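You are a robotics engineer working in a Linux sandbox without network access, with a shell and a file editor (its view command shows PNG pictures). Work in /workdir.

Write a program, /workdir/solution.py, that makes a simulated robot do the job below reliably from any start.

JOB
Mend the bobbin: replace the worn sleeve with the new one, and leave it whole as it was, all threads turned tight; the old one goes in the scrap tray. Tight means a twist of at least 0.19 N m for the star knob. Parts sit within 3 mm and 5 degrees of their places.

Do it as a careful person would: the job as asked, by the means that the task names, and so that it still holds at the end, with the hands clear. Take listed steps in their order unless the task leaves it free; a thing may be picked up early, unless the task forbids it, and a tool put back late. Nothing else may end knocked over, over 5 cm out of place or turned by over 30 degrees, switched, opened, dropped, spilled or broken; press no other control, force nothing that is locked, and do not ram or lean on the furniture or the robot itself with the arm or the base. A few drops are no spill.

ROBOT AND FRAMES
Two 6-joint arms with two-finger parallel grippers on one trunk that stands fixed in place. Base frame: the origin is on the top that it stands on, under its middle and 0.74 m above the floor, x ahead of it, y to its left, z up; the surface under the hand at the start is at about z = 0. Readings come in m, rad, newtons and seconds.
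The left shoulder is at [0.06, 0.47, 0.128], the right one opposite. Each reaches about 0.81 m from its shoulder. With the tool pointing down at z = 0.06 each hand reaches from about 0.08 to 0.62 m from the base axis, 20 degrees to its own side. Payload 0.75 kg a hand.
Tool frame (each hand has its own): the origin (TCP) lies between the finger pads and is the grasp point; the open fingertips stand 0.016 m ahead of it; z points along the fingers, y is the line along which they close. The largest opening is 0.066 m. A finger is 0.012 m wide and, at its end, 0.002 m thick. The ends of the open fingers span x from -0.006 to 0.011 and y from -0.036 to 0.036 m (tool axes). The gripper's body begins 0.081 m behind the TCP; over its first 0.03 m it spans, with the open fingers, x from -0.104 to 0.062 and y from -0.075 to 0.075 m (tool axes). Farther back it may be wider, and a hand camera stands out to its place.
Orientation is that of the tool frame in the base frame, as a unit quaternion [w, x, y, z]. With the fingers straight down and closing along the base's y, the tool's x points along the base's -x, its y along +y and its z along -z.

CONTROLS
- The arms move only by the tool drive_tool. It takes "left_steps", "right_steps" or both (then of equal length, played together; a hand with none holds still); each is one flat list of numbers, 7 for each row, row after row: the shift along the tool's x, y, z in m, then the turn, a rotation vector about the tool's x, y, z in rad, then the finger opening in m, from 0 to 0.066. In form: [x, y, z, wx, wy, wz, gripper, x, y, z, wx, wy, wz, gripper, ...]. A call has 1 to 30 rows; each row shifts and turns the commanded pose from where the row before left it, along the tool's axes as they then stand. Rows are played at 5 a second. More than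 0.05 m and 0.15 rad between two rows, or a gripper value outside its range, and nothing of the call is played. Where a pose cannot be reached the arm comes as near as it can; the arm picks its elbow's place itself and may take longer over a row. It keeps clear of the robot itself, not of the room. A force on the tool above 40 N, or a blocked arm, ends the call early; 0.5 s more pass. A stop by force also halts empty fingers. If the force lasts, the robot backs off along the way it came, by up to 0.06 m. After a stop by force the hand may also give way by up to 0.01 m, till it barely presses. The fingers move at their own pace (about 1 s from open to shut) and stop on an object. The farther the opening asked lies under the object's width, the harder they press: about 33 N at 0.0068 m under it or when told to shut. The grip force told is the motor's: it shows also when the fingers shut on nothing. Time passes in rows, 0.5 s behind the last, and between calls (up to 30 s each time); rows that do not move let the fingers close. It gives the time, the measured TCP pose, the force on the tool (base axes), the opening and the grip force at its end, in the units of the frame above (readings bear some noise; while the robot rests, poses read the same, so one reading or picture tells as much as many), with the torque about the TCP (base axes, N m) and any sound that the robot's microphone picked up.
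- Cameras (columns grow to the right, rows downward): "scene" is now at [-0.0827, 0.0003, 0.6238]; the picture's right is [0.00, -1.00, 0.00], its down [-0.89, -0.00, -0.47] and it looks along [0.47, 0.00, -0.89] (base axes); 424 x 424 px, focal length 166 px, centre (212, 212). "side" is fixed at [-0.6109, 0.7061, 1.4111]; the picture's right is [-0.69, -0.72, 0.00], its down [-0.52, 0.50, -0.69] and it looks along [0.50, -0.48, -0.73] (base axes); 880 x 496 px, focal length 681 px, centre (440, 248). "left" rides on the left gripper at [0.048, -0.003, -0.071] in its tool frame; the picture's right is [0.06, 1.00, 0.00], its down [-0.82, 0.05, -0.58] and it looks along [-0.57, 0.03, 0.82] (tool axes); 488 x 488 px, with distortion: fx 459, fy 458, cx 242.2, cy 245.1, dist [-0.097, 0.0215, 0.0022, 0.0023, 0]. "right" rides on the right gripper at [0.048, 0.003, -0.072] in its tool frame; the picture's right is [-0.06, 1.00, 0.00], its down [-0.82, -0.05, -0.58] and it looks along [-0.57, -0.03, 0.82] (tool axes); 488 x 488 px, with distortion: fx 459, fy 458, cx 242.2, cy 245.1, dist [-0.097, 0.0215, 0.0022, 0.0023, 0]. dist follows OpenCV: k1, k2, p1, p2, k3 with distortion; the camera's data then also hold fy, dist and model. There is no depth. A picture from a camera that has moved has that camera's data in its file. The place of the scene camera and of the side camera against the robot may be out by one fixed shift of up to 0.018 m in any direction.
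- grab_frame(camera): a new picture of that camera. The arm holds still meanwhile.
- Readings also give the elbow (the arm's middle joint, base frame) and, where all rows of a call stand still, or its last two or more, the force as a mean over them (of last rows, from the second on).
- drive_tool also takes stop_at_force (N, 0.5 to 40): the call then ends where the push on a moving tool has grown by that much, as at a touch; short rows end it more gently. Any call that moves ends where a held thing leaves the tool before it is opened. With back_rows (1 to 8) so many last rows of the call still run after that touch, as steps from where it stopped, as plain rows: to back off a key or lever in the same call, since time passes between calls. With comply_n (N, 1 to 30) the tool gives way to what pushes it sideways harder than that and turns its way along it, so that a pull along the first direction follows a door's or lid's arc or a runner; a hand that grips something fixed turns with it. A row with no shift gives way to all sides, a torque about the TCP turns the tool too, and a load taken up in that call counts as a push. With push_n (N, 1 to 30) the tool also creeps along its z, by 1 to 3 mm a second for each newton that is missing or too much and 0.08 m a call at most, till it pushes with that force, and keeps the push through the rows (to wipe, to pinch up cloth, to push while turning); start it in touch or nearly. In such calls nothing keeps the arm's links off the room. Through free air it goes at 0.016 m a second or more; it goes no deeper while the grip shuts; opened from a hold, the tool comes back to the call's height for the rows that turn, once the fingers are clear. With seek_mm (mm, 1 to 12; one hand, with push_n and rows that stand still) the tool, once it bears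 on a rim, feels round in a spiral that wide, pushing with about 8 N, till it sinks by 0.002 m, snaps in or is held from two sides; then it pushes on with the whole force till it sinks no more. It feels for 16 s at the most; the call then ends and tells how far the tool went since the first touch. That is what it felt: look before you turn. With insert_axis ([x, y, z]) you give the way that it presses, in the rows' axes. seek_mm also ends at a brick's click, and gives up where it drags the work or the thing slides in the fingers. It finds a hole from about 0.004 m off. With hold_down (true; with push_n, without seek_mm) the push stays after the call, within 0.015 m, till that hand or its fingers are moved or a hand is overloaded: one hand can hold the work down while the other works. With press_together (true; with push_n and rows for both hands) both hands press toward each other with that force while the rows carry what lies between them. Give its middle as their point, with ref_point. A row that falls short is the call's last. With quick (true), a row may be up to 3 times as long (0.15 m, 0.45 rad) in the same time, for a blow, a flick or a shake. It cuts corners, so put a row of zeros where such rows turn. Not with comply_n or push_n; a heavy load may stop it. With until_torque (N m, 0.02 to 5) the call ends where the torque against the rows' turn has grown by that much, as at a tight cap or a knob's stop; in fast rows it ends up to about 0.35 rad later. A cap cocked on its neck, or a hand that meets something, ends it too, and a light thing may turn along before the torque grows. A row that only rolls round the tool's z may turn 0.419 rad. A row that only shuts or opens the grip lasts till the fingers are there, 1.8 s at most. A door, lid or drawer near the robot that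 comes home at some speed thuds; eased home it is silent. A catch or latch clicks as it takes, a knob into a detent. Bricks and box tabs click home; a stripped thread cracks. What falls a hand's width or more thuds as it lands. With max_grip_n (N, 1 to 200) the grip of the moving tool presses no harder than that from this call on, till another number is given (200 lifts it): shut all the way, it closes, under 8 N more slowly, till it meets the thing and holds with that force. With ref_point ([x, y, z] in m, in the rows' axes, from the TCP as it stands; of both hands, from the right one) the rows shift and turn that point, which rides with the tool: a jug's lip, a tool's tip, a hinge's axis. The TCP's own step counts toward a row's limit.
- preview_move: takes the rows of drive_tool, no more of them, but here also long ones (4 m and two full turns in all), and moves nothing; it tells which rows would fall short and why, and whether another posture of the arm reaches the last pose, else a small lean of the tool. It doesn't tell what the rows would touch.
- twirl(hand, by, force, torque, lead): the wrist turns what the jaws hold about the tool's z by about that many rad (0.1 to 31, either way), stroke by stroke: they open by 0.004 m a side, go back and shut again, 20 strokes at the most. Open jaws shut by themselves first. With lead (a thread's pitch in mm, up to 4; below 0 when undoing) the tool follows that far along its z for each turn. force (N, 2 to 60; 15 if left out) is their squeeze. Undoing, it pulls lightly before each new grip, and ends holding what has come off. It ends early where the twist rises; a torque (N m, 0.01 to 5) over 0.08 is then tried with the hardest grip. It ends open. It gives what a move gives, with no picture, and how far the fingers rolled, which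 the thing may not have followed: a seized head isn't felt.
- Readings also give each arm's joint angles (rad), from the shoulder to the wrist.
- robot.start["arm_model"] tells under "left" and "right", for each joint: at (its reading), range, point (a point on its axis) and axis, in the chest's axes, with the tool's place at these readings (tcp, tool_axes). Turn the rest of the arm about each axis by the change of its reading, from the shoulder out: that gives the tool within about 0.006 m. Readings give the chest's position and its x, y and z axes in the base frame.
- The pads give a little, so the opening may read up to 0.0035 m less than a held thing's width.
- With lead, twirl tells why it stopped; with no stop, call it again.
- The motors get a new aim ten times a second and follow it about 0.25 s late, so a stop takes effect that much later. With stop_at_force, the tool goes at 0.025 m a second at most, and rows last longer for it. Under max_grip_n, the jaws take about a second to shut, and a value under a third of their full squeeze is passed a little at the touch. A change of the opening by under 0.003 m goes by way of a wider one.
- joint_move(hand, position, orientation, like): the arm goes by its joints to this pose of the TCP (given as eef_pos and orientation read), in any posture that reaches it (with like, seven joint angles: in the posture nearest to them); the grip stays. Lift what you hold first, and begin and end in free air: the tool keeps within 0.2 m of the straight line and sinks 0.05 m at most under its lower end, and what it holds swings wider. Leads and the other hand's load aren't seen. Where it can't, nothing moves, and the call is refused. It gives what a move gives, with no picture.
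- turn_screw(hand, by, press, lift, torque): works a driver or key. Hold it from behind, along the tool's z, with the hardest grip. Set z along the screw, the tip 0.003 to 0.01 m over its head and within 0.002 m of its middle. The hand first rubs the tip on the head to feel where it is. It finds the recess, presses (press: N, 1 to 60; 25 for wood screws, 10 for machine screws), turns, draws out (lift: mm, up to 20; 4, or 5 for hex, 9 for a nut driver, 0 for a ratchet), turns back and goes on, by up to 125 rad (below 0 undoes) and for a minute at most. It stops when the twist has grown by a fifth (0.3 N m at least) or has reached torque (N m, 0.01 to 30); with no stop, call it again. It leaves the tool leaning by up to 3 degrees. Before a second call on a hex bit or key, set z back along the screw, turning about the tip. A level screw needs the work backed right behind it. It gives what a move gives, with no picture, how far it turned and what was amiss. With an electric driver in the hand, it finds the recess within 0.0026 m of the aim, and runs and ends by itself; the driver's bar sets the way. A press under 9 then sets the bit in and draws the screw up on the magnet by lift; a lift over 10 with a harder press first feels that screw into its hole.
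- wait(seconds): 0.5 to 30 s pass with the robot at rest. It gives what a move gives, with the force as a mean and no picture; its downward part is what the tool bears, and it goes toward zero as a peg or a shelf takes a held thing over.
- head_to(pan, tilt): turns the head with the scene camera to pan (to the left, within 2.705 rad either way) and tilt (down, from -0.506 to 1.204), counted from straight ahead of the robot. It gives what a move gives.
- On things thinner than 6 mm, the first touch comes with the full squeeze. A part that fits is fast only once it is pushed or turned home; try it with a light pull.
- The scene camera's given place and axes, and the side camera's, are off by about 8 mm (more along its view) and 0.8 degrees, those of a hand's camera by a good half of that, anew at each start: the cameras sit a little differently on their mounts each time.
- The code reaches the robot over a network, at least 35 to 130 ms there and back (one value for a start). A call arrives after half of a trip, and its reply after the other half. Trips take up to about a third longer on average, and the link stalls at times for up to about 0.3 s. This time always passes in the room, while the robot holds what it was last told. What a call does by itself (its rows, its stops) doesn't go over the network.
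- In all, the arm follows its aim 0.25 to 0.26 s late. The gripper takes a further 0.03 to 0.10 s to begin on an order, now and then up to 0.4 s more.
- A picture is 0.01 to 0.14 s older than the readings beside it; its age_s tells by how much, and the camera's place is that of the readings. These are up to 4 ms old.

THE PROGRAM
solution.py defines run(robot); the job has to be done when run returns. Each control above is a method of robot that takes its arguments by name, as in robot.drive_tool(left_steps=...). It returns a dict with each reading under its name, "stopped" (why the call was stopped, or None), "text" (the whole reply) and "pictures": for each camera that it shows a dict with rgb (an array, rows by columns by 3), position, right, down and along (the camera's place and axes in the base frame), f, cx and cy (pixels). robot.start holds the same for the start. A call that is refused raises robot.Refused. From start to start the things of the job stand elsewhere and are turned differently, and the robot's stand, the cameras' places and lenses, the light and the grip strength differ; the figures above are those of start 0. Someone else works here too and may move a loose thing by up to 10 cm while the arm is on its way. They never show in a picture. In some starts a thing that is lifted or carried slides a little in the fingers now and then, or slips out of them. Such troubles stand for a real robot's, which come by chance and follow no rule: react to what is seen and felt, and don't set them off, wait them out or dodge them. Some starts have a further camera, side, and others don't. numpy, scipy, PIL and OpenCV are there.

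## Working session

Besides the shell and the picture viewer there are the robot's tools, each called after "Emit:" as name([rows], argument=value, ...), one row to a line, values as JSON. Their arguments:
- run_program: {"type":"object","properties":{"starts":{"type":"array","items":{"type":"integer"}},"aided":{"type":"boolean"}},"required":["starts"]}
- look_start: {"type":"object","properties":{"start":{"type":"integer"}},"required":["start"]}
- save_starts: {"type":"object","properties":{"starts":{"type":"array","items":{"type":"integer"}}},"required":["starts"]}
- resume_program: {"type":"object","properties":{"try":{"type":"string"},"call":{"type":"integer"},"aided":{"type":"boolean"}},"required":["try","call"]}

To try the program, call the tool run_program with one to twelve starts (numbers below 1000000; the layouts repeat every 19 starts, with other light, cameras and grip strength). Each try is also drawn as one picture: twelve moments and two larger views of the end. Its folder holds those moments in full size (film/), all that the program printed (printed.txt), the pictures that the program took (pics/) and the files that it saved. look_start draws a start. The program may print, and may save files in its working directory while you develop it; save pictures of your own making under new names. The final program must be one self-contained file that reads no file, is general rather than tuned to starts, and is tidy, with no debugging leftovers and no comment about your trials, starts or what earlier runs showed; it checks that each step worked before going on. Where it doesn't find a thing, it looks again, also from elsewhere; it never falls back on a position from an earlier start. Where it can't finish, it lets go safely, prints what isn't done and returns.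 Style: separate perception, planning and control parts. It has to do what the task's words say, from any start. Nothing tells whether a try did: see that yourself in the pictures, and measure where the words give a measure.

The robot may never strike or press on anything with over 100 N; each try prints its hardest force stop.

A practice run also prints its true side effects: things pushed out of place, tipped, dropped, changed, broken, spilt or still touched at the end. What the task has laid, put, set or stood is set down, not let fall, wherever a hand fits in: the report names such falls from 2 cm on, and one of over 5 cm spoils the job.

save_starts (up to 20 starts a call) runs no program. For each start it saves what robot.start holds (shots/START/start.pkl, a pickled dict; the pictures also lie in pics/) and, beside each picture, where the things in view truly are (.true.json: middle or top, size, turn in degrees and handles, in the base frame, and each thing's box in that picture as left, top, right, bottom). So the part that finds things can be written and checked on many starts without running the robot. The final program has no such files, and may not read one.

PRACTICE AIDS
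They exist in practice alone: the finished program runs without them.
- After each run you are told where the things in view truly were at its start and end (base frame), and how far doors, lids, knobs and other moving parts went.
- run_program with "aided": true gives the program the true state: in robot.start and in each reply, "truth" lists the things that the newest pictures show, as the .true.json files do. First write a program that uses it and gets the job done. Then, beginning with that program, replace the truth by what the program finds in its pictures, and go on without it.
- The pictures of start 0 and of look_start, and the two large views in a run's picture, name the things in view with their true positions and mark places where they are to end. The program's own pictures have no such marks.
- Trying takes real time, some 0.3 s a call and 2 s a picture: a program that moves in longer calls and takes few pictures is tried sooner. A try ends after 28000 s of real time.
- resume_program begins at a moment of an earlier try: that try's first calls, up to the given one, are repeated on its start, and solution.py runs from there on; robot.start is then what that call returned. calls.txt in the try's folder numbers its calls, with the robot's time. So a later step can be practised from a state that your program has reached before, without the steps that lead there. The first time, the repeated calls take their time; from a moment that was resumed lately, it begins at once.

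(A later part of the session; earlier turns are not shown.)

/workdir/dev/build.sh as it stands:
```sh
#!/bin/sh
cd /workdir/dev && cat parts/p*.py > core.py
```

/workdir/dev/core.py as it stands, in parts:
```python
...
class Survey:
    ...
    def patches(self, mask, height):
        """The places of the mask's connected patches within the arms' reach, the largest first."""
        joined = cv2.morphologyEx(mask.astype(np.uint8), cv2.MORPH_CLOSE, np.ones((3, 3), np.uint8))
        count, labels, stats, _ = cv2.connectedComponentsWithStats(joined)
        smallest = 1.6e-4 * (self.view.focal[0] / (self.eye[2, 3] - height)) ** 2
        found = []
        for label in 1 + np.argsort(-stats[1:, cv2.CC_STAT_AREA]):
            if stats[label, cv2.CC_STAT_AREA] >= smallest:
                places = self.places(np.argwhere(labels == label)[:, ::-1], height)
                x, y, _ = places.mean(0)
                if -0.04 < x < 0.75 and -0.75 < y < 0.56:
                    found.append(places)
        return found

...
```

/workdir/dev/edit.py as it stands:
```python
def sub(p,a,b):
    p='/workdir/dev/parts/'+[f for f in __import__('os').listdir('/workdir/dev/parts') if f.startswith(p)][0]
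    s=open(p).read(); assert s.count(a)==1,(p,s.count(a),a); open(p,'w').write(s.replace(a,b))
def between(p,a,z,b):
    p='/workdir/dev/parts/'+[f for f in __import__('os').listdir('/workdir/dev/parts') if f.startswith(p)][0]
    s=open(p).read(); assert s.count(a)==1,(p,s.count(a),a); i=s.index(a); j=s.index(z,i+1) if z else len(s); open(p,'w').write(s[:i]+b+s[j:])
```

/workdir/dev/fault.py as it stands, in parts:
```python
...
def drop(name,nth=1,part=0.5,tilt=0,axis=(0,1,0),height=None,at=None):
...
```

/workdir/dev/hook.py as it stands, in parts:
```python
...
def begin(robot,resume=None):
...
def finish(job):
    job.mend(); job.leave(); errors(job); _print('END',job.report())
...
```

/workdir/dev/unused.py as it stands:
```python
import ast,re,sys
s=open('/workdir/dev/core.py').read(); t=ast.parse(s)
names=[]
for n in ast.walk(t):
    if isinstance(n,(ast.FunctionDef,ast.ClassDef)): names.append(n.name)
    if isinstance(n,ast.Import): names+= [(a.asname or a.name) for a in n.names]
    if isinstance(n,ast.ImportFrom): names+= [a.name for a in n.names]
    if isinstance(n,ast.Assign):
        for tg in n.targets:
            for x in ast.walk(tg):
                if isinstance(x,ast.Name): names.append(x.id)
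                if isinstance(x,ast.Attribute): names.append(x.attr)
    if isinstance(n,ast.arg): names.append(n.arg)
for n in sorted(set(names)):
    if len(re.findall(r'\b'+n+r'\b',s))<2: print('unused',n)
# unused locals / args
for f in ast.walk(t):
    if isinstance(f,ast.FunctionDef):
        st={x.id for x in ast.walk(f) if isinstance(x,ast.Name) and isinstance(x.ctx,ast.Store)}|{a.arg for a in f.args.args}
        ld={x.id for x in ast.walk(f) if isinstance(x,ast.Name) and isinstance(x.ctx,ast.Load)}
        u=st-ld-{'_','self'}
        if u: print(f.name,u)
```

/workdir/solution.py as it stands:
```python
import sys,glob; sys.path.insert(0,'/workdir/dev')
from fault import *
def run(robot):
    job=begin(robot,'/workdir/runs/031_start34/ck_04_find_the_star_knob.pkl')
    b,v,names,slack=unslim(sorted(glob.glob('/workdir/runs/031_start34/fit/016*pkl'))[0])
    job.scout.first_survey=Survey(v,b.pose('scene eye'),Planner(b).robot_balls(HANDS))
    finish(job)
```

```bash
cd /workdir; python3 - <<'E'
import sys; sys.path.insert(0,'dev')
from edit import *
sub('p3',"count, labels, stats, _ = cv2.connectedComponentsWithStats(joined)","_, labels, stats, _ = cv2.connectedComponentsWithStats(joined)")
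E
dev/build.sh; python3 dev/unused.py; cp dev/core.py solution.py; df -h /workdir | tail -1; du -sh runs
```

```text
/dev/vda        252G  7.6G   74G  10% /
6.1G	runs
```

Emit:
run_program(starts=[102,103,104,105,106,107,108,109,110,111])

```text
start 102: the program ran to its end; ended at 667 s after 349 calls; force stops 0; side effects: none; picture: runs/034_start102/film.png
truly, at the start (base frame, m): new sleeve middle [0.109, -0.294, 0.044], turned -17.0 degrees; star knob middle [0.165, -0.08, 0.135], turned -90.0 degrees; worn sleeve middle [0.165, -0.08, 0.074], turned -90.0 degrees; drum scrap top [0.165, 0.15, 0.004], turned -87.0 degrees; leaflet middle [0.482, -0.392, 0.133], turned -84.0 degrees; bobbin stand middle [0.165, -0.08, 0.067], turned -90.0 degrees; leaflet middle [0.409, 0.83, 0.133], turned -90.0 degrees
truly, at the end (base frame, m): new sleeve middle [0.165, -0.081, 0.074], turned -114.0 degrees; star knob middle [0.165, -0.081, 0.135], turned -40.0 degrees; worn sleeve middle [0.168, 0.154, 0.048], turned -127.0 degrees; drum scrap top [0.165, 0.15, 0.004], turned -87.0 degrees; leaflet middle [0.482, -0.392, 0.133], turned -84.0 degrees
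The bobbin is mended.

start 103: the program ran to its end; ended at 680 s after 326 calls; force stops 0; side effects: none; picture: runs/034_start103/film.png
truly, at the start (base frame, m): new sleeve middle [0.234, -0.214, 0.044], turned 86.0 degrees; star knob middle [0.165, -0.08, 0.135], turned -90.0 degrees; worn sleeve middle [0.165, -0.08, 0.074], turned -90.0 degrees; drum scrap top [0.165, 0.15, 0.004], turned -87.0 degrees; leaflet middle [0.502, -0.414, 0.133], turned -109.0 degrees; bobbin stand middle [0.165, -0.08, 0.067], turned -90.0 degrees; leaflet middle [0.409, 0.83, 0.133], turned -90.0 degrees
truly, at the end (base frame, m): new sleeve middle [0.166, -0.079, 0.074], turned 35.0 degrees; star knob middle [0.165, -0.079, 0.135], turned -157.0 degrees; worn sleeve middle [0.16, 0.156, 0.048], turned -138.0 degrees; drum scrap top [0.165, 0.15, 0.004], turned -87.0 degrees; leaflet middle [0.502, -0.414, 0.133], turned -109.0 degrees
The bobbin is mended.

start 104: the program ran to its end; ended at 667 s after 323 calls; force stops 0; side effects: none; picture: runs/034_start104/film.png
truly, at the start (base frame, m): new sleeve middle [0.305, -0.172, 0.044], turned 135.0 degrees; star knob middle [0.165, -0.08, 0.135], turned -90.0 degrees; worn sleeve middle [0.165, -0.08, 0.074], turned -90.0 degrees; drum scrap top [0.165, 0.15, 0.004], turned -87.0 degrees; bobbin stand middle [0.165, -0.08, 0.067], turned -90.0 degrees; scrap tray middle [0.165, 0.15, 0.018], turned -87.0 degrees; leaflet middle [0.445, -0.468, 0.133], turned -79.0 degrees
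truly, at the end (base frame, m): new sleeve middle [0.165, -0.081, 0.074], turned 44.0 degrees; star knob middle [0.165, -0.081, 0.135], turned 28.0 degrees; worn sleeve middle [0.163, 0.154, 0.048], turned -139.0 degrees; drum scrap top [0.165, 0.15, 0.004], turned -87.0 degrees; leaflet middle [0.445, -0.468, 0.133], turned -79.0 degrees
The bobbin is mended.

start 105: the program ran to its end; ended at 712 s after 346 calls; force stops 0; side effects: none; picture: runs/034_start105/film.png
truly, at the start (base frame, m): new sleeve middle [0.151, -0.173, 0.044], turned 24.0 degrees; star knob middle [0.215, -0.03, 0.135], turned -90.0 degrees; worn sleeve middle [0.215, -0.03, 0.074], turned -90.0 degrees; drum scrap top [0.215, 0.2, 0.004], turned -87.0 degrees; bobbin stand middle [0.215, -0.03, 0.067], turned -90.0 degrees; scrap tray middle [0.215, 0.2, 0.018], turned -87.0 degrees; leaflet middle [0.434, -0.336, 0.133], turned -78.0 degrees
truly, at the end (base frame, m): new sleeve middle [0.215, -0.03, 0.074], turned -17.0 degrees; star knob middle [0.215, -0.03, 0.135], turned -18.0 degrees; worn sleeve middle [0.219, 0.205, 0.048], turned -129.0 degrees; drum scrap top [0.215, 0.2, 0.004], turned -87.0 degrees; leaflet middle [0.434, -0.336, 0.133], turned -78.0 degrees; scrap tray middle [0.215, 0.2, 0.018], turned -87.0 degrees
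The bobbin is mended.

start 106: the program ran to its end; ended at 692 s after 334 calls; force stops 0; side effects: none; picture: runs/034_start106/film.png
truly, at the start (base frame, m): new sleeve middle [0.254, -0.41, 0.044], turned 130.0 degrees; star knob middle [0.265, -0.08, 0.135], turned -90.0 degrees; worn sleeve middle [0.265, -0.08, 0.074], turned -90.0 degrees; drum scrap top [0.265, 0.15, 0.004], turned -87.0 degrees; leaflet middle [0.546, -0.404, 0.133], turned -84.0 degrees; bobbin stand middle [0.265, -0.08, 0.067], turned -90.0 degrees; scrap tray middle [0.265, 0.15, 0.018], turned -87.0 degrees
truly, at the end (base frame, m): new sleeve middle [0.265, -0.081, 0.074], turned 82.0 degrees; star knob middle [0.264, -0.081, 0.135], turned 139.0 degrees; worn sleeve middle [0.266, 0.152, 0.048], turned -67.0 degrees; drum scrap top [0.265, 0.15, 0.004], turned -87.0 degrees; leaflet middle [0.546, -0.404, 0.133], turned -84.0 degrees
The bobbin is mended.

start 107: the program ran to its end; ended at 925 s after 429 calls; force stops 0; side effects: none; picture: runs/034_start107/film.png
truly, at the start (base frame, m): new sleeve middle [0.266, -0.364, 0.044], turned -160.0 degrees; star knob middle [0.215, -0.13, 0.135], turned -90.0 degrees; worn sleeve middle [0.215, -0.13, 0.074], turned -90.0 degrees; drum scrap top [0.215, 0.1, 0.004], turned -87.0 degrees; leaflet middle [0.486, -0.447, 0.133], turned -109.0 degrees; leaflet middle [0.459, 0.78, 0.133], turned -90.0 degrees
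truly, at the end (base frame, m): new sleeve middle [0.215, -0.129, 0.074], turned -130.0 degrees; star knob middle [0.215, -0.129, 0.135], turned 23.0 degrees; worn sleeve middle [0.212, 0.113, 0.048], turned -141.0 degrees; drum scrap top [0.214, 0.11, 0.004], turned -83.0 degrees; leaflet middle [0.486, -0.447, 0.133], turned -109.0 degrees; leaflet middle [0.459, 0.78, 0.133], turned -90.0 degrees
Could not put the star knob aside this time: the right hand was stopped: stopped in row 9 (right hand): the held thing left the tool; the commanded pose is now the measured one
Could not stand the star knob up this time: the left hand was stopped: stopped in row 12 (left hand): the held thing left the tool; the commanded pose is now the measured one
The bobbin is mended.

start 108: the program ran to its end; ended at 713 s after 352 calls; force stops 0; side effects: none; picture: runs/034_start108/film.png
truly, at the start (base frame, m): new sleeve middle [0.109, -0.222, 0.044], turned 58.0 degrees; star knob middle [0.165, 0.02, 0.135], turned -90.0 degrees; worn sleeve middle [0.165, 0.02, 0.074], turned -90.0 degrees; drum scrap top [0.165, 0.25, 0.004], turned -87.0 degrees; leaflet middle [0.337, -0.335, 0.133], turned -84.0 degrees; bobbin stand middle [0.165, 0.02, 0.067], turned -90.0 degrees; scrap tray middle [0.165, 0.25, 0.018], turned -87.0 degrees
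truly, at the end (base frame, m): new sleeve middle [0.165, 0.019, 0.074], turned -63.0 degrees; star knob middle [0.165, 0.019, 0.135], turned -17.0 degrees; worn sleeve middle [0.171, 0.257, 0.048], turned -110.0 degrees; drum scrap top [0.165, 0.25, 0.004], turned -87.0 degrees; leaflet middle [0.337, -0.335, 0.133], turned -84.0 degrees; scrap tray middle [0.165, 0.25, 0.018], turned -87.0 degrees
The bobbin is mended.

start 109: the program ran to its end; ended at 602 s after 307 calls; force stops 0; side effects: none; picture: runs/034_start109/film.png
truly, at the start (base frame, m): new sleeve middle [0.066, -0.152, 0.044], turned 100.0 degrees; star knob middle [0.215, -0.13, 0.135], turned -90.0 degrees; worn sleeve middle [0.215, -0.13, 0.074], turned -90.0 degrees; drum scrap top [0.215, 0.1, 0.004], turned -87.0 degrees; leaflet middle [0.421, -0.419, 0.133], turned -85.0 degrees; bobbin stand middle [0.215, -0.13, 0.067], turned -90.0 degrees; leaflet middle [0.459, 0.78, 0.133], turned -90.0 degrees
truly, at the end (base frame, m): new sleeve middle [0.215, -0.129, 0.074], turned 90.0 degrees; star knob middle [0.215, -0.129, 0.135], turned 54.0 degrees; worn sleeve middle [0.214, 0.108, 0.048], turned -29.0 degrees; drum scrap top [0.215, 0.1, 0.004], turned -87.0 degrees; leaflet middle [0.421, -0.419, 0.133], turned -85.0 degrees; leaflet middle [0.459, 0.78, 0.133], turned -90.0 degrees; bobbin stand middle [0.215, -0.129, 0.067], turned -90.0 degrees
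The bobbin is mended.

start 110: the program ran to its end; ended at 743 s after 360 calls; force stops 0; side effects: none; picture: runs/034_start110/film.png
truly, at the start (base frame, m): new sleeve middle [0.368, -0.192, 0.044], turned 102.0 degrees; star knob middle [0.215, -0.03, 0.135], turned -90.0 degrees; worn sleeve middle [0.215, -0.03, 0.074], turned -90.0 degrees; drum scrap top [0.215, 0.2, 0.004], turned -87.0 degrees; bobbin stand middle [0.215, -0.03, 0.067], turned -90.0 degrees; scrap tray middle [0.215, 0.2, 0.018], turned -87.0 degrees; leaflet middle [0.555, -0.394, 0.133], turned -89.0 degrees
truly, at the end (base frame, m): new sleeve middle [0.215, -0.031, 0.074], turned -178.0 degrees; star knob middle [0.215, -0.031, 0.135], turned 39.0 degrees; worn sleeve middle [0.214, 0.204, 0.048], turned -130.0 degrees; drum scrap top [0.215, 0.2, 0.004], turned -87.0 degrees; leaflet middle [0.555, -0.394, 0.133], turned -89.0 degrees; scrap tray middle [0.215, 0.2, 0.018], turned -87.0 degrees
The bobbin is mended.

start 111: the program ran to its end; ended at 716 s after 346 calls; force stops 0; side effects: none; picture: runs/034_start111/film.png
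truly, at the start (base frame, m): new sleeve middle [0.209, -0.24, 0.044], turned -27.0 degrees; star knob middle [0.215, -0.03, 0.135], turned -90.0 degrees; worn sleeve middle [0.215, -0.03, 0.074], turned -90.0 degrees; drum scrap top [0.215, 0.2, 0.004], turned -87.0 degrees; bobbin stand middle [0.215, -0.03, 0.067], turned -90.0 degrees; scrap tray middle [0.215, 0.2, 0.018], turned -87.0 degrees; leaflet middle [0.519, -0.373, 0.133], turned -75.0 degrees
truly, at the end (base frame, m): new sleeve middle [0.216, -0.029, 0.074], turned -108.0 degrees; star knob middle [0.215, -0.029, 0.135], turned 112.0 degrees; worn sleeve middle [0.223, 0.205, 0.048], turned -118.0 degrees; drum scrap top [0.215, 0.2, 0.004], turned -87.0 degrees; leaflet middle [0.519, -0.373, 0.133], turned -75.0 degrees; scrap tray middle [0.215, 0.2, 0.018], turned -87.0 degrees
The bobbin is mended.
```

View /workdir/runs/034_start107/film.png

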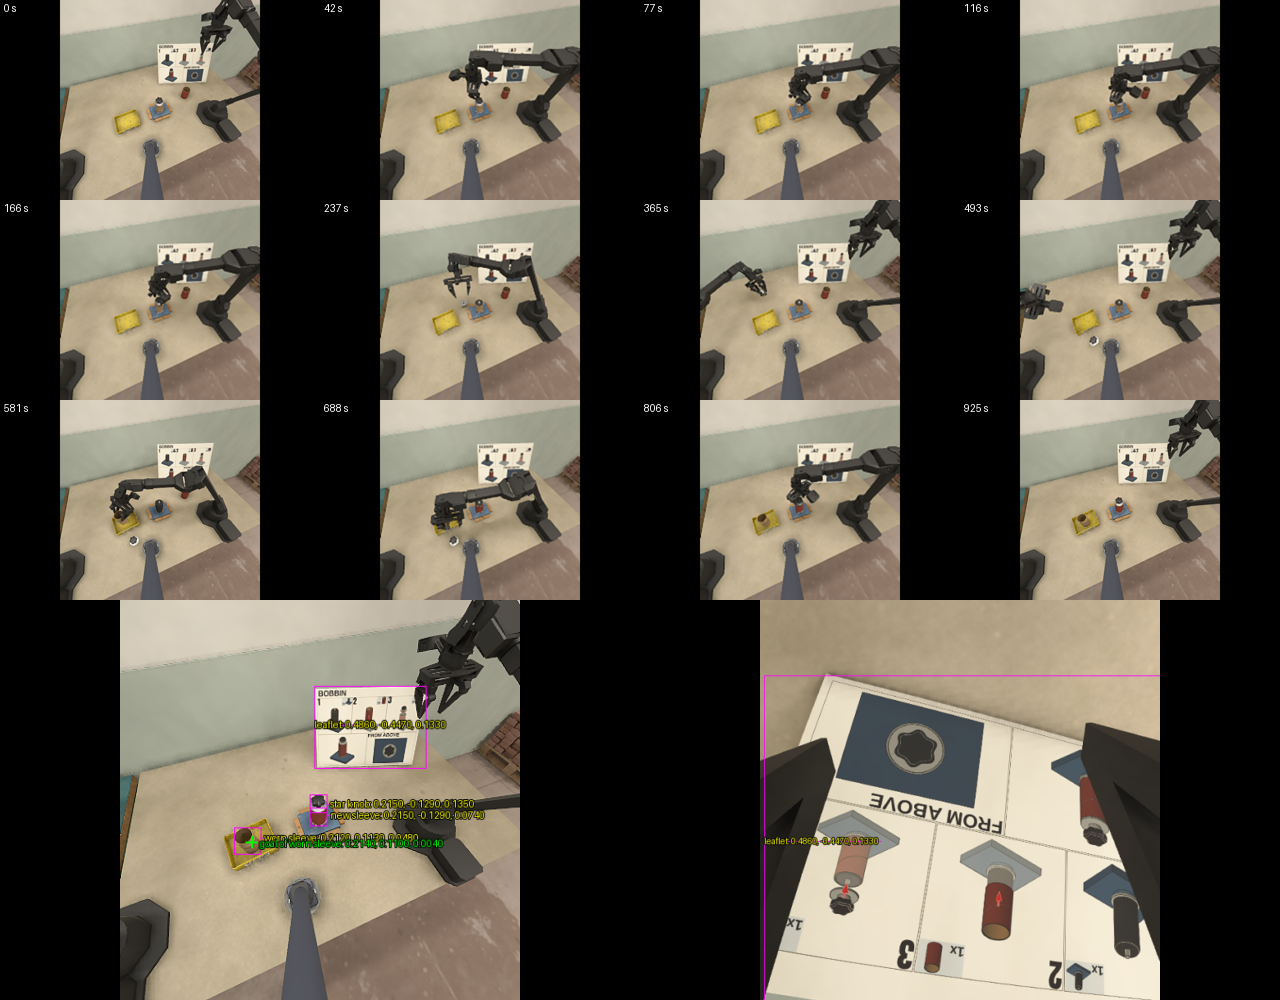

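```bash
cd /workdir; cp -r dev/parts dev/parts_v5; ls runs/034_start107 runs/034_start107/film; cat runs/034_start107/printed.txt | cut -c1-300; grep -n -i -E "left the tool" runs/034_start107/calls.txt | cut -c1-300; head -5 runs/034_start107/calls.txt | cut -c1-300
```

```text
runs/034_start107:
calls.txt
film
film.png
pics
printed.txt
solution.py

runs/034_start107/film:
00_0s.png
01_42s.png
02_77s.png
03_116s.png
04_166s.png
05_237s.png
06_365s.png
07_493s.png
08_581s.png
09_688s.png
10_806s.png
11_925s.png
Could not put the star knob aside this time: the right hand was stopped: stopped in row 9 (right hand): the held thing left the tool; the commanded pose is now the measured one
Could not stand the star knob up this time: the left hand was stopped: stopped in row 12 (left hand): the held thing left the tool; the commanded pose is now the measured one
The bobbin is mended.
1 2.7 s drive_tool
2 3.5 s joint_move
3 5.3 s drive_tool
4 5.4 s grab_frame
5 7.6 s drive_tool
```

```bash
cd /workdir; export OMP_NUM_THREADS=1; ls runs/034_start107/pics | grep scene.png | tr '\n' ' '; ls runs/034_start107/pics | wc -l; cat dev/mont.py; awk '$2>165 && $2<520' runs/034_start107/calls.txt | awk '{printf "%s:%s:%s ",$1,$2,substr($4,1,4)}'
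```

```text
000_scene.png 015_scene.png 118_scene.png 131_scene.png 168_scene.png 198_scene.png 238_scene.png 268_scene.png 271_scene.png 258
import sys, cv2, numpy as np, os
# usage: mont.py out cols scale files...
out=sys.argv[1]; cols=int(sys.argv[2]); sc=float(sys.argv[3]); fs=sys.argv[4:]
ims=[]
for f in fs:
    im=cv2.imread(f)
    s=int(488*sc)
    k=s/max(im.shape[:2])
    im=cv2.resize(im,None,fx=k,fy=k,interpolation=cv2.INTER_CUBIC if k>1 else cv2.INTER_AREA)
    c=np.zeros((s,s,3),np.uint8); c[:min(s,im.shape[0]),:min(s,im.shape[1])]=im[:s,:s]
    t='/'.join(f.replace('/pics','').replace('runs/','').split('/')[-2:]).replace('.png','')
    cv2.putText(c,t,(3,12),0,0.4,(0,255,255),1)
    ims.append(c)
while len(ims)%cols: ims.append(np.zeros_like(ims[0]))
cv2.imwrite(out,np.vstack([np.hstack(ims[i:i+cols]) for i in range(0,len(ims),cols)]))
75:165.9:driv 76:167.1:driv 77:168.7:driv 78:172.9:driv 79:174.5:driv 80:174.6:grab 81:180.2:driv 82:181.8:driv 83:186.0:driv 84:187.6:driv 85:187.6:grab 86:190.5:driv 87:191.7:driv 88:192.9:driv 89:194.5:driv 90:194.6:grab 91:198.1:driv 92:198.2:grab 93:199.5:grab 94:203.5:driv 95:204.7:driv 96:205.5:join 97:205.6:grab 98:207.6:driv 99:208.4:join 100:215.0:driv 101:217.2:driv 102:217.3:grab 103:218.9:grab 104:224.9:driv 105:225.0:grab 106:231.9:driv 107:237.2:driv 108:237.3:grab 109:251.7:driv 110:257.1:driv 111:263.7:driv 112:268.9:driv 113:269.0:grab 114:273.8:driv 115:275.0:driv 116:275.1:grab 117:277.6:driv 118:278.8:driv 119:280.6:driv 120:281.8:driv 121:281.9:grab 122:284.5:driv 123:284.6:grab 124:287.5:driv 125:287.5:grab 126:295.2:driv 127:298.1:driv 128:298.2:grab 129:300.3:driv 130:303.9:driv 131:304.7:join 132:305.9:driv 133:306.6:join 134:313.3:driv 135:317.1:driv 136:317.1:grab 137:323.9:driv 138:326.3:driv 139:326.4:grab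 140:340.2:driv 141:344.4:driv 142:344.5:grab 143:347.3:driv 144:347.4:grab 145:349.8:driv 146:351.6:driv 147:351.7:grab 148:354.0:driv 149:354.1:grab 150:356.8:driv 151:356.9:grab 152:364.7:driv 153:369.1:driv 154:369.2:grab 155:372.2:driv 156:372.3:grab 157:375.5:driv 158:375.6:grab 159:378.0:driv 160:381.4:driv 161:388.0:driv 162:394.0:driv 163:394.1:grab 164:401.0:driv 165:404.9:driv 166:405.0:grab 167:415.6:driv 168:415.6:grab 169:426.9:driv 170:426.9:grab 171:431.4:driv 172:432.6:driv 173:432.6:grab 174:435.2:driv 175:436.4:driv 176:437.6:driv 177:439.3:driv 178:439.4:grab 179:442.3:driv 180:442.4:grab 181:445.2:driv 182:445.3:grab 183:453.4:driv 184:460.0:driv 185:466.6:driv 186:469.2:driv 187:469.3:grab 188:473.2:driv 189:473.3:grab 190:476.6:driv 191:476.7:grab 192:479.0:driv 193:479.1:grab 194:481.7:driv 195:486.7:driv 196:493.4:driv 197:500.0:driv 198:503.6:driv 199:503.6:grab 200:510.4:driv 201:513.0:driv 202:513.1:grab 
```

```bash
cd /workdir; export OMP_NUM_THREADS=1; python3 dev/mont.py pics/m.png 6 0.55 $(ls runs/034_start107/pics/*.png | awk -F/ '{n=substr($NF,1,3)+0} n>=108 && n<=240' | head -42); ls runs/034_start107/pics/*.png | awk -F/ '{n=substr($NF,1,3)+0} n>=108 && n<=240{printf "%s ",$NF}'
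```

```text
109_right.png 115_right.png 117_right.png 118_scene.png 122_right.png 128_right.png 129_right.png 131_scene.png 135_right.png 142_left.png 145_left.png 150_left.png 153_left.png 155_left.png 158_left.png 168_scene.png 171_left.png 175_left.png 177_left.png 180_left.png 182_left.png 184_left.png 188_left.png 190_left.png 192_left.png 198_scene.png 201_left.png 204_left.png 206_left.png 209_left.png 215_left.png 217_left.png 219_left.png 225_left.png 227_left.png 229_left.png 231_left.png 238_scene.png 
```

View /workdir/pics/m.png

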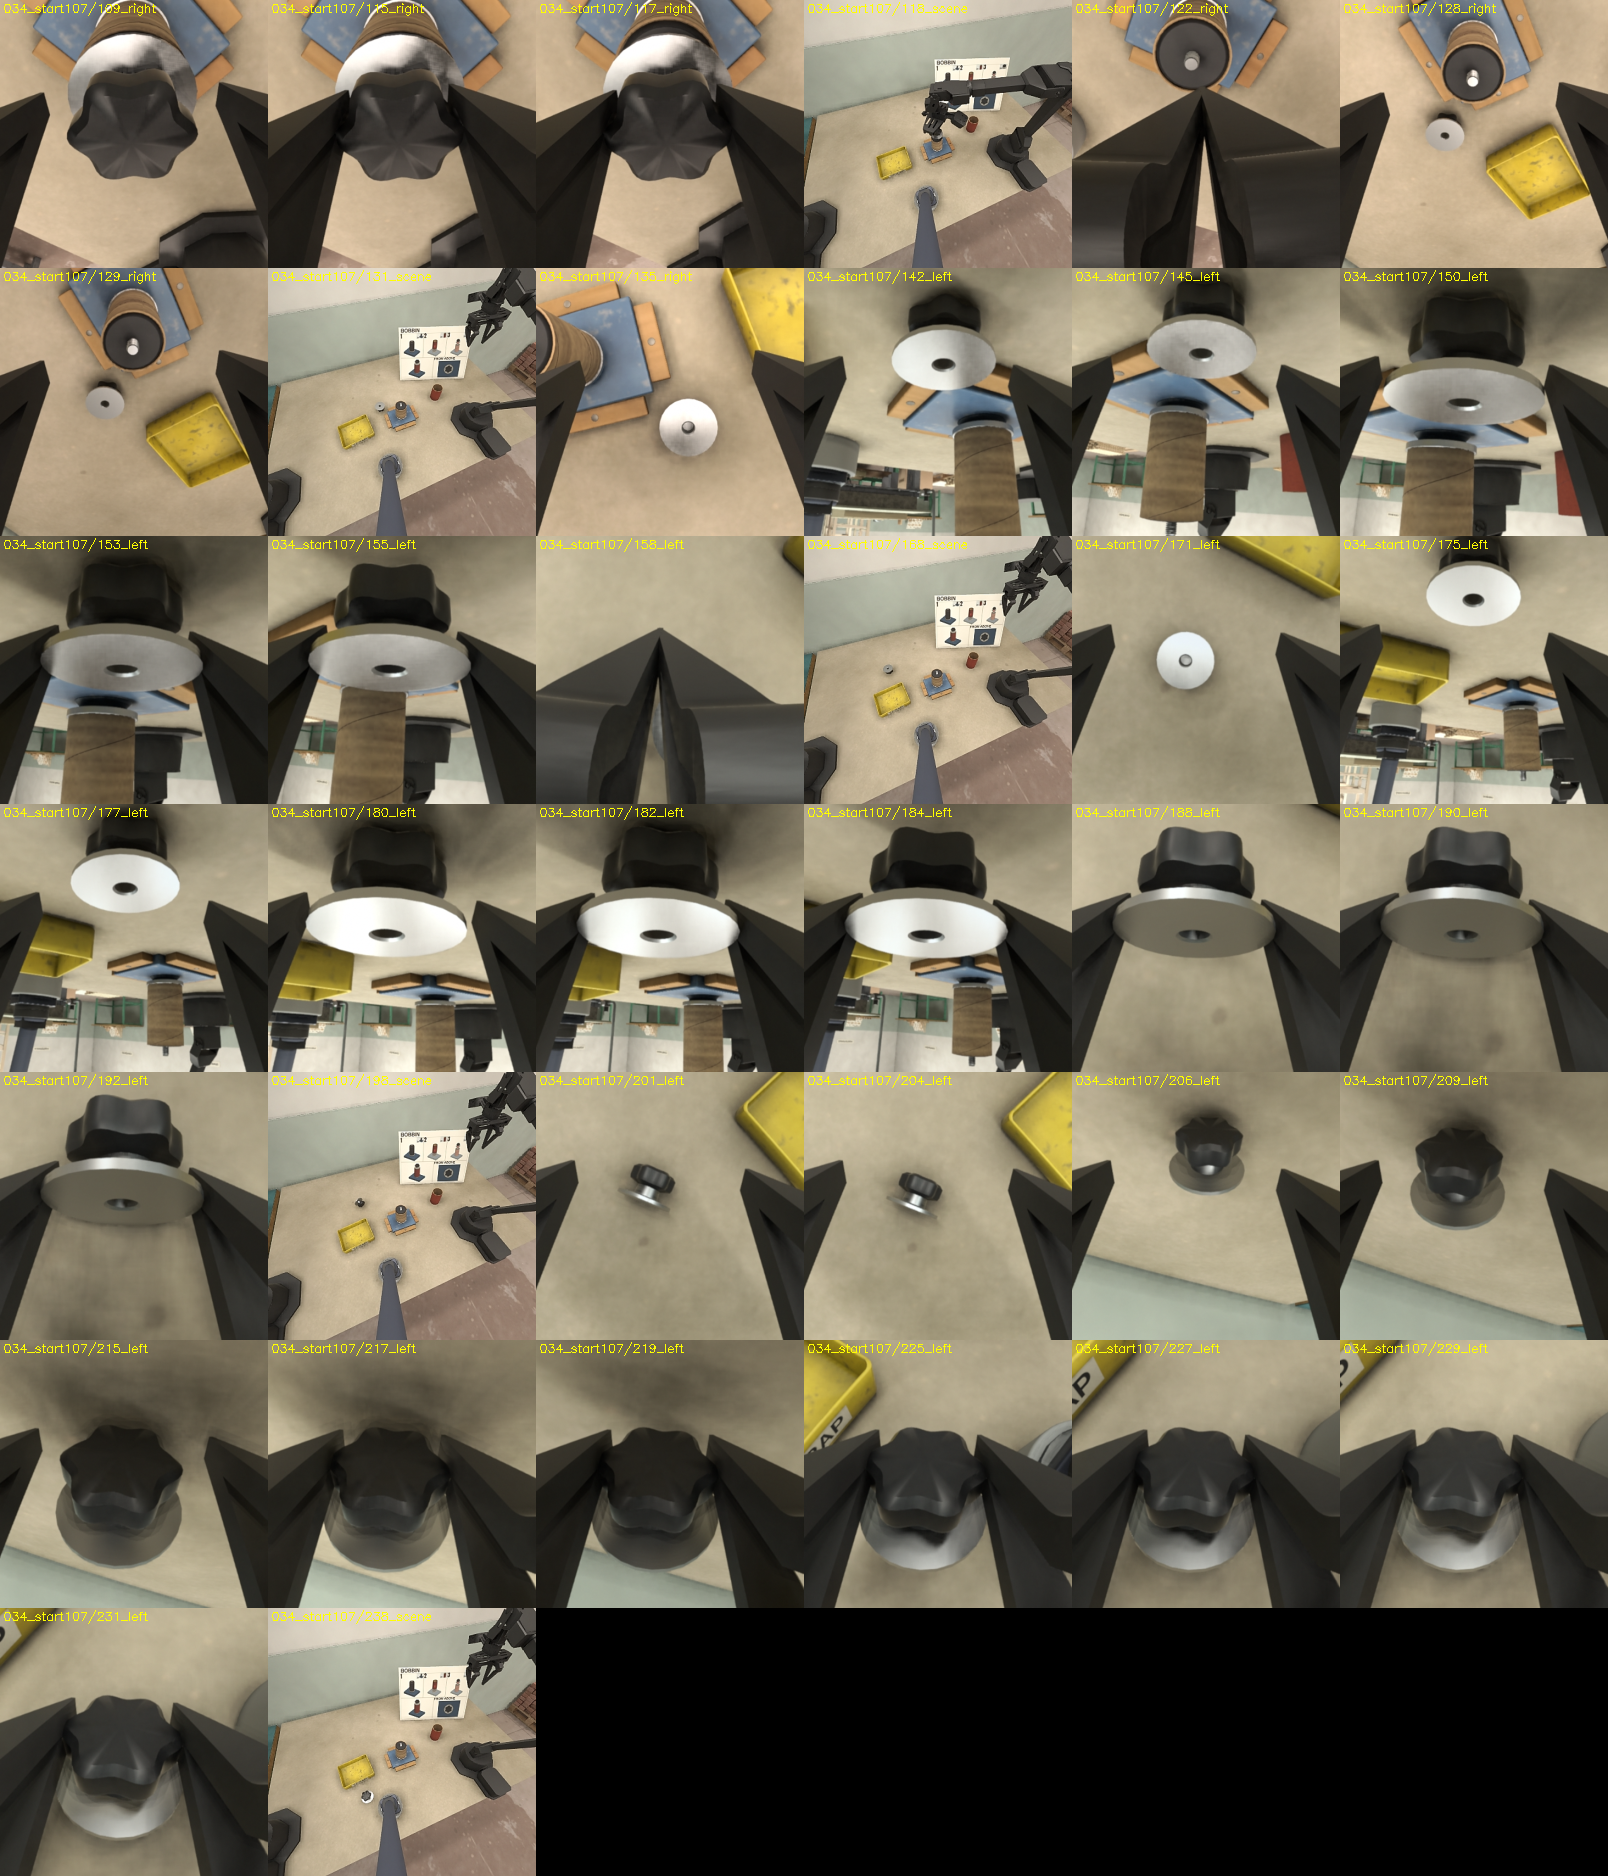

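```bash
cd /workdir; export OMP_NUM_THREADS=1; python3 - <<'E'
import cv2,numpy as np
for n in '015 118 131 168 198 238 268 271'.split():
    im=cv2.imread(f'runs/034_start107/pics/{n}_scene.png').astype(float)
    m=(im[...,0]<0.5*im[...,1])&(im[...,1]>0.8*im[...,2])&(im[...,1]>90); m[:200]=0; m[:,200:]=0; m[:,:80]=0
    p=np.argwhere(m)[:,::-1].astype(np.float32); print(n,m.sum(),np.round(cv2.minAreaRect(p)[0],1),round(cv2.minAreaRect(p)[2],1))
E
```

```text
015 1700 [141.  257.8] 69.0
118 1695 [141.1 257.8] 69.0
131 1726 [137.6 259.4] 66.3
168 1734 [137.7 259.4] 66.3
198 1736 [137.7 259.4] 66.3
238 1736 [138.  259.2] 66.3
268 1729 [137.7 259.4] 66.3
271 974 [140.  261.5] 72.9
```

```bash
cd /workdir; cat > dev/rnd.py <<'E'
import sys; sys.path.insert(0,'/workdir/dev')
from fault import *
import zlib
def run(robot):
    rng=np.random.default_rng(zlib.crc32(robot.start['pictures']['scene']['rgb'].tobytes()))
    name=['knob','worn','new','worn','new'][rng.integers(5)]; nth=int(rng.integers(1,3)) if name=='knob' else 1; part=float(rng.uniform(0.02,1))
    print('forced drop',name,nth,round(part,2))
    drop(name,nth,part,tilt=float(rng.uniform(0,20)),axis=(*rng.normal(size=2),0))
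    finish(begin(robot))
E
sed -i 's/^            builtins.print(f.  step {tag} call {S.n} t={S.t}.)/            log(f"STEP {tag} call {S.n}")/' dev/hook.py; grep -n STEP dev/hook.py; cp dev/rnd.py solution.py
```

```text
104:            log(f"STEP {tag} call {S.n}")
```

Emit:
run_program(starts=[40,41,42,43,44,45,46,47,48,49,50,51], aided=true)

```text
start 40: the program ran to its end; ended at 808 s after 261 calls; force stops 0; side effects: drum sleeve on the floor; picture: runs/035_start40/film.png
truly, at the start (base frame, m): new sleeve middle [0.162, -0.132, 0.044], turned -165.0 degrees; star knob middle [0.265, -0.03, 0.135], turned -90.0 degrees; worn sleeve middle [0.265, -0.03, 0.074], turned -90.0 degrees; drum scrap top [0.265, 0.2, 0.004], turned -87.0 degrees; bobbin stand middle [0.265, -0.03, 0.067], turned -90.0 degrees; scrap tray middle [0.265, 0.2, 0.018], turned -87.0 degrees; leaflet middle [0.414, -0.406, 0.133], turned -81.0 degrees
truly, at the end (base frame, m): new sleeve middle [-0.063, 0.207, -0.696], turned -42.0 degrees; star knob middle [0.094, -0.076, 0.016], turned -60.0 degrees; worn sleeve middle [0.265, 0.204, 0.048], turned -127.0 degrees; drum scrap top [0.265, 0.2, 0.004], turned -87.0 degrees; leaflet middle [0.414, -0.406, 0.133], turned -81.0 degrees; scrap tray middle [0.265, 0.2, 0.018], turned -87.0 degrees
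forced drop new 1 0.79
[call 178 t=445.6] Could not fit the new sleeve this time: forced drop
[call 261 t=808.0] END Not done: find the new sleeve, fit the new sleeve, put the star knob back, tighten the star knob.

start 41: the program ran to its end; ended at 1069 s after 428 calls; force stops 0; side effects: drum sleeve old is still touched; drum sleeve old was dropped, not set down; picture: runs/035_start41/film.png
truly, at the start (base frame, m): new sleeve middle [0.2, -0.256, 0.044], turned 153.0 degrees; star knob middle [0.165, -0.08, 0.135], turned -90.0 degrees; worn sleeve middle [0.165, -0.08, 0.074], turned -90.0 degrees; drum scrap top [0.165, 0.15, 0.004], turned -87.0 degrees; leaflet middle [0.431, -0.399, 0.133], turned -88.0 degrees; leaflet middle [0.409, 0.83, 0.133], turned -90.0 degrees; bobbin stand middle [0.165, -0.08, 0.067], turned -90.0 degrees
truly, at the end (base frame, m): new sleeve middle [0.165, -0.079, 0.074], turned 172.0 degrees; star knob middle [0.165, -0.079, 0.135], turned -131.0 degrees; worn sleeve middle [0.057, -0.057, 0.034], turned 139.0 degrees; drum scrap top [0.165, 0.15, 0.004], turned -87.0 degrees; leaflet middle [0.431, -0.399, 0.133], turned -88.0 degrees
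forced drop worn 1 0.14
[call 134 t=323.2] Could not scrap the worn sleeve this time: forced drop
[call 270 t=774.8] Could not put the star knob back this time: the star knob is not where it was
[call 428 t=1068.7] END Not done: find the worn sleeve.

start 42: the program ran to its end; ended at 763 s after 369 calls; force stops 0; side effects: none; picture: runs/035_start42/film.png
truly, at the start (base frame, m): new sleeve middle [0.11, -0.242, 0.044], turned 4.0 degrees; star knob middle [0.165, -0.08, 0.135], turned -90.0 degrees; worn sleeve middle [0.165, -0.08, 0.074], turned -90.0 degrees; drum scrap top [0.165, 0.15, 0.004], turned -87.0 degrees; leaflet middle [0.462, -0.403, 0.133], turned -90.0 degrees; bobbin stand middle [0.165, -0.08, 0.067], turned -90.0 degrees; leaflet middle [0.409, 0.83, 0.133], turned -90.0 degrees
truly, at the end (base frame, m): new sleeve middle [0.165, -0.079, 0.074], turned -90.0 degrees; star knob middle [0.165, -0.079, 0.135], turned -142.0 degrees; worn sleeve middle [0.166, 0.154, 0.048], turned -130.0 degrees; drum scrap top [0.165, 0.15, 0.004], turned -87.0 degrees; leaflet middle [0.462, -0.403, 0.133], turned -90.0 degrees
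forced drop new 1 0.35
[call 165 t=385.6] Could not fit the new sleeve this time: forced drop
[call 369 t=763.2] END The bobbin is mended.

start 43: the program ran to its end; ended at 709 s after 337 calls; force stops 0; side effects: drum sleeve old was dropped, not set down; picture: runs/035_start43/film.png
truly, at the start (base frame, m): new sleeve middle [0.14, -0.119, 0.044], turned -136.0 degrees; star knob middle [0.215, 0.07, 0.135], turned -90.0 degrees; worn sleeve middle [0.215, 0.07, 0.074], turned -90.0 degrees; drum scrap top [0.215, 0.3, 0.004], turned -87.0 degrees; scrap tray middle [0.215, 0.3, 0.018], turned -87.0 degrees; leaflet middle [0.35, -0.312, 0.133], turned -85.0 degrees; bobbin stand middle [0.215, 0.07, 0.067], turned -90.0 degrees
truly, at the end (base frame, m): new sleeve middle [0.215, 0.07, 0.074], turned -127.0 degrees; star knob middle [0.215, 0.07, 0.135], turned 42.0 degrees; worn sleeve middle [0.227, 0.293, 0.048], turned -90.0 degrees; drum scrap top [0.215, 0.3, 0.004], turned -87.0 degrees; leaflet middle [0.35, -0.312, 0.133], turned -85.0 degrees; scrap tray middle [0.215, 0.3, 0.018], turned -87.0 degrees
forced drop worn 1 0.61
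[call 125 t=287.1] Could not scrap the worn sleeve this time: forced drop
[call 337 t=708.7] END The bobbin is mended.

start 44: the program ran to its end; ended at 732 s after 335 calls; force stops 0; side effects: none; picture: runs/035_start44/film.png
truly, at the start (base frame, m): new sleeve middle [0.218, -0.195, 0.044], turned 130.0 degrees; star knob middle [0.215, -0.03, 0.135], turned -90.0 degrees; worn sleeve middle [0.215, -0.03, 0.074], turned -90.0 degrees; drum scrap top [0.215, 0.2, 0.004], turned -87.0 degrees; bobbin stand middle [0.215, -0.03, 0.067], turned -90.0 degrees; scrap tray middle [0.215, 0.2, 0.018], turned -87.0 degrees; leaflet middle [0.421, -0.427, 0.133], turned -84.0 degrees
truly, at the end (base frame, m): new sleeve middle [0.214, -0.029, 0.074], turned -180.0 degrees; star knob middle [0.214, -0.029, 0.135], turned 88.0 degrees; worn sleeve middle [0.214, 0.199, 0.048], turned -126.0 degrees; drum scrap top [0.215, 0.2, 0.004], turned -87.0 degrees; leaflet middle [0.421, -0.427, 0.133], turned -84.0 degrees; scrap tray middle [0.215, 0.2, 0.018], turned -87.0 degrees
forced drop worn 1 0.88
[call 139 t=356.6] Could not scrap the worn sleeve this time: forced drop
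[call 335 t=731.7] END The bobbin is mended.

start 45: the program ran to its end; ended at 839 s after 398 calls; force stops 0; side effects: none; picture: runs/035_start45/film.png
truly, at the start (base frame, m): new sleeve middle [0.109, -0.294, 0.044], turned -17.0 degrees; star knob middle [0.165, -0.08, 0.135], turned -90.0 degrees; worn sleeve middle [0.165, -0.08, 0.074], turned -90.0 degrees; drum scrap top [0.165, 0.15, 0.004], turned -87.0 degrees; leaflet middle [0.482, -0.392, 0.133], turned -84.0 degrees; bobbin stand middle [0.165, -0.08, 0.067], turned -90.0 degrees; leaflet middle [0.409, 0.83, 0.133], turned -90.0 degrees
truly, at the end (base frame, m): new sleeve middle [0.165, -0.079, 0.074], turned -144.0 degrees; star knob middle [0.165, -0.08, 0.135], turned -141.0 degrees; worn sleeve middle [0.164, 0.154, 0.048], turned -146.0 degrees; drum scrap top [0.165, 0.15, 0.004], turned -87.0 degrees; leaflet middle [0.482, -0.392, 0.133], turned -84.0 degrees
forced drop new 1 0.81
[call 149 t=343.3] Could not fit the new sleeve this time: the new sleeve is not where it was
[call 175 t=406.7] Could not fit the new sleeve this time: forced drop
[call 398 t=839.1] END The bobbin is mended.

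start 46: the program ran to its end; ended at 908 s after 368 calls; force stops 0; side effects: drum sleeve old was dropped, not set down; picture: runs/035_start46/film.png
truly, at the start (base frame, m): new sleeve middle [0.234, -0.214, 0.044], turned 86.0 degrees; star knob middle [0.165, -0.08, 0.135], turned -90.0 degrees; worn sleeve middle [0.165, -0.08, 0.074], turned -90.0 degrees; drum scrap top [0.165, 0.15, 0.004], turned -87.0 degrees; leaflet middle [0.502, -0.414, 0.133], turned -109.0 degrees; bobbin stand middle [0.165, -0.08, 0.067], turned -90.0 degrees; leaflet middle [0.409, 0.83, 0.133], turned -90.0 degrees
truly, at the end (base frame, m): new sleeve middle [0.165, -0.079, 0.074], turned 102.0 degrees; star knob middle [0.165, -0.079, 0.135], turned -140.0 degrees; worn sleeve middle [0.201, 0.11, 0.049], turned -167.0 degrees; drum scrap top [0.165, 0.15, 0.004], turned -87.0 degrees; leaflet middle [0.502, -0.414, 0.133], turned -109.0 degrees
forced drop worn 1 0.81
[call 126 t=312.1] Could not scrap the worn sleeve this time: forced drop
[call 368 t=908.2] END Not done: find the worn sleeve.

start 47: the program ran to its end; ended at 970 s after 410 calls; force stops 0; side effects: drum sleeve old was dropped, not set down; picture: runs/035_start47/film.png
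truly, at the start (base frame, m): new sleeve middle [0.305, -0.172, 0.044], turned 135.0 degrees; star knob middle [0.165, -0.08, 0.135], turned -90.0 degrees; worn sleeve middle [0.165, -0.08, 0.074], turned -90.0 degrees; drum scrap top [0.165, 0.15, 0.004], turned -87.0 degrees; leaflet middle [0.445, -0.468, 0.133], turned -79.0 degrees; bobbin stand middle [0.165, -0.08, 0.067], turned -90.0 degrees; scrap tray middle [0.165, 0.15, 0.018], turned -87.0 degrees
truly, at the end (base frame, m): new sleeve middle [0.166, -0.079, 0.074], turned 55.0 degrees; star knob middle [0.165, -0.079, 0.135], turned 13.0 degrees; worn sleeve middle [0.133, 0.197, 0.05], turned -74.0 degrees; drum scrap top [0.165, 0.15, 0.004], turned -87.0 degrees; leaflet middle [0.445, -0.468, 0.133], turned -79.0 degrees
forced drop worn 1 0.83
[call 143 t=337.4] Could not scrap the worn sleeve this time: forced drop
[call 410 t=970.0] END Not done: find the worn sleeve.

start 48: the program ran to its end; ended at 907 s after 414 calls; force stops 0; side effects: none; picture: runs/035_start48/film.png
truly, at the start (base frame, m): new sleeve middle [0.151, -0.173, 0.044], turned 24.0 degrees; star knob middle [0.215, -0.03, 0.135], turned -90.0 degrees; worn sleeve middle [0.215, -0.03, 0.074], turned -90.0 degrees; drum scrap top [0.215, 0.2, 0.004], turned -87.0 degrees; leaflet middle [0.434, -0.336, 0.133], turned -78.0 degrees; bobbin stand middle [0.215, -0.03, 0.067], turned -90.0 degrees; scrap tray middle [0.215, 0.2, 0.018], turned -87.0 degrees
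truly, at the end (base frame, m): new sleeve middle [0.215, -0.029, 0.074], turned -27.0 degrees; star knob middle [0.215, -0.029, 0.135], turned -2.0 degrees; worn sleeve middle [0.215, 0.205, 0.048], turned -171.0 degrees; drum scrap top [0.215, 0.2, 0.004], turned -87.0 degrees; leaflet middle [0.434, -0.336, 0.133], turned -78.0 degrees; scrap tray middle [0.215, 0.2, 0.018], turned -87.0 degrees
forced drop worn 1 0.33
[call 144 t=358.7] Could not scrap the worn sleeve this time: forced drop
[call 266 t=630.0] Could not put the star knob back this time: the star knob is not where it was
[call 414 t=907.4] END The bobbin is mended.

start 49: the program ran to its end; ended at 704 s after 347 calls; force stops 0; side effects: none; picture: runs/035_start49/film.png
truly, at the start (base frame, m): new sleeve middle [0.254, -0.41, 0.044], turned 130.0 degrees; star knob middle [0.265, -0.08, 0.135], turned -90.0 degrees; worn sleeve middle [0.265, -0.08, 0.074], turned -90.0 degrees; drum scrap top [0.265, 0.15, 0.004], turned -87.0 degrees; leaflet middle [0.547, -0.404, 0.133], turned -84.0 degrees; bobbin stand middle [0.265, -0.08, 0.067], turned -90.0 degrees; leaflet middle [0.509, 0.83, 0.133], turned -90.0 degrees
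truly, at the end (base frame, m): new sleeve middle [0.266, -0.079, 0.074], turned 80.0 degrees; star knob middle [0.266, -0.079, 0.135], turned 59.0 degrees; worn sleeve middle [0.265, 0.155, 0.048], turned -69.0 degrees; drum scrap top [0.265, 0.15, 0.004], turned -87.0 degrees; leaflet middle [0.547, -0.404, 0.133], turned -84.0 degrees
forced drop knob 1 0.25
[call 88 t=206.0] Could not put the star knob aside this time: forced drop
[call 347 t=703.9] END The bobbin is mended.

start 50: the program ran to its end; ended at 279 s after 135 calls; force stops 0; side effects: none; picture: runs/035_start50/film.png
truly, at the start (base frame, m): new sleeve middle [0.266, -0.364, 0.044], turned -160.0 degrees; star knob middle [0.215, -0.13, 0.135], turned -90.0 degrees; worn sleeve middle [0.215, -0.13, 0.074], turned -90.0 degrees; drum scrap top [0.215, 0.1, 0.004], turned -87.0 degrees; leaflet middle [0.486, -0.447, 0.133], turned -109.0 degrees; leaflet middle [0.459, 0.78, 0.133], turned -90.0 degrees; bobbin stand middle [0.215, -0.13, 0.067], turned -90.0 degrees
truly, at the end (base frame, m): new sleeve middle [0.266, -0.364, 0.044], turned -160.0 degrees; star knob middle [0.389, -0.37, 0.023], turned 125.0 degrees; worn sleeve middle [0.215, -0.13, 0.074], turned -90.0 degrees; drum scrap top [0.215, 0.1, 0.004], turned -87.0 degrees; leaflet middle [0.486, -0.447, 0.133], turned -109.0 degrees; leaflet middle [0.459, 0.78, 0.133], turned -90.0 degrees
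forced drop knob 1 0.15
[call 84 t=203.0] Could not put the star knob aside this time: forced drop
[call 97 t=230.6] Could not stand the star knob up this time: no hand can stand the star knob up
[call 102 t=241.8] Could not stand the star knob up this time: no hand can stand the star knob up
[call 106 t=245.8] Could not stand the star knob up this time: no hand can stand the star knob up
[call 110 t=249.8] Could not stand the star knob up this time: no hand can stand the star knob up
[call 114 t=253.8] Could not stand the star knob up this time: no hand can stand the star knob up
[call 118 t=257.8] Could not stand the star knob up this time: no hand can stand the star knob up
[call 122 t=261.8] Could not stand the star knob up this time: no hand can stand the star knob up
[call 126 t=265.8] Could not stand the star knob up this time: no hand can stand the star knob up
[call 130 t=269.8] Could not stand the star knob up this time: no hand can stand the star knob up
[call 135 t=279.4] END Not done: stand the star knob up, scrap the worn sleeve, fit the new sleeve, put the star knob back, tighten the star knob.

start 51: the program ran to its end; ended at 785 s after 382 calls; force stops 0; side effects: none; picture: runs/035_start51/film.png
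truly, at the start (base frame, m): new sleeve middle [0.109, -0.222, 0.044], turned 58.0 degrees; star knob middle [0.165, 0.02, 0.135], turned -90.0 degrees; worn sleeve middle [0.165, 0.02, 0.074], turned -90.0 degrees; drum scrap top [0.165, 0.25, 0.004], turned -87.0 degrees; leaflet middle [0.337, -0.335, 0.133], turned -84.0 degrees; bobbin stand middle [0.165, 0.02, 0.067], turned -90.0 degrees; scrap tray middle [0.165, 0.25, 0.018], turned -87.0 degrees
truly, at the end (base frame, m): new sleeve middle [0.165, 0.02, 0.074], turned -72.0 degrees; star knob middle [0.165, 0.019, 0.135], turned 8.0 degrees; worn sleeve middle [0.176, 0.257, 0.048], turned -120.0 degrees; drum scrap top [0.165, 0.25, 0.004], turned -87.0 degrees; leaflet middle [0.337, -0.335, 0.133], turned -84.0 degrees; scrap tray middle [0.165, 0.25, 0.018], turned -87.0 degrees
forced drop knob 2 0.1
[call 228 t=504.0] Could not put the star knob back this time: forced drop
[call 382 t=784.5] END The bobbin is mended.
```

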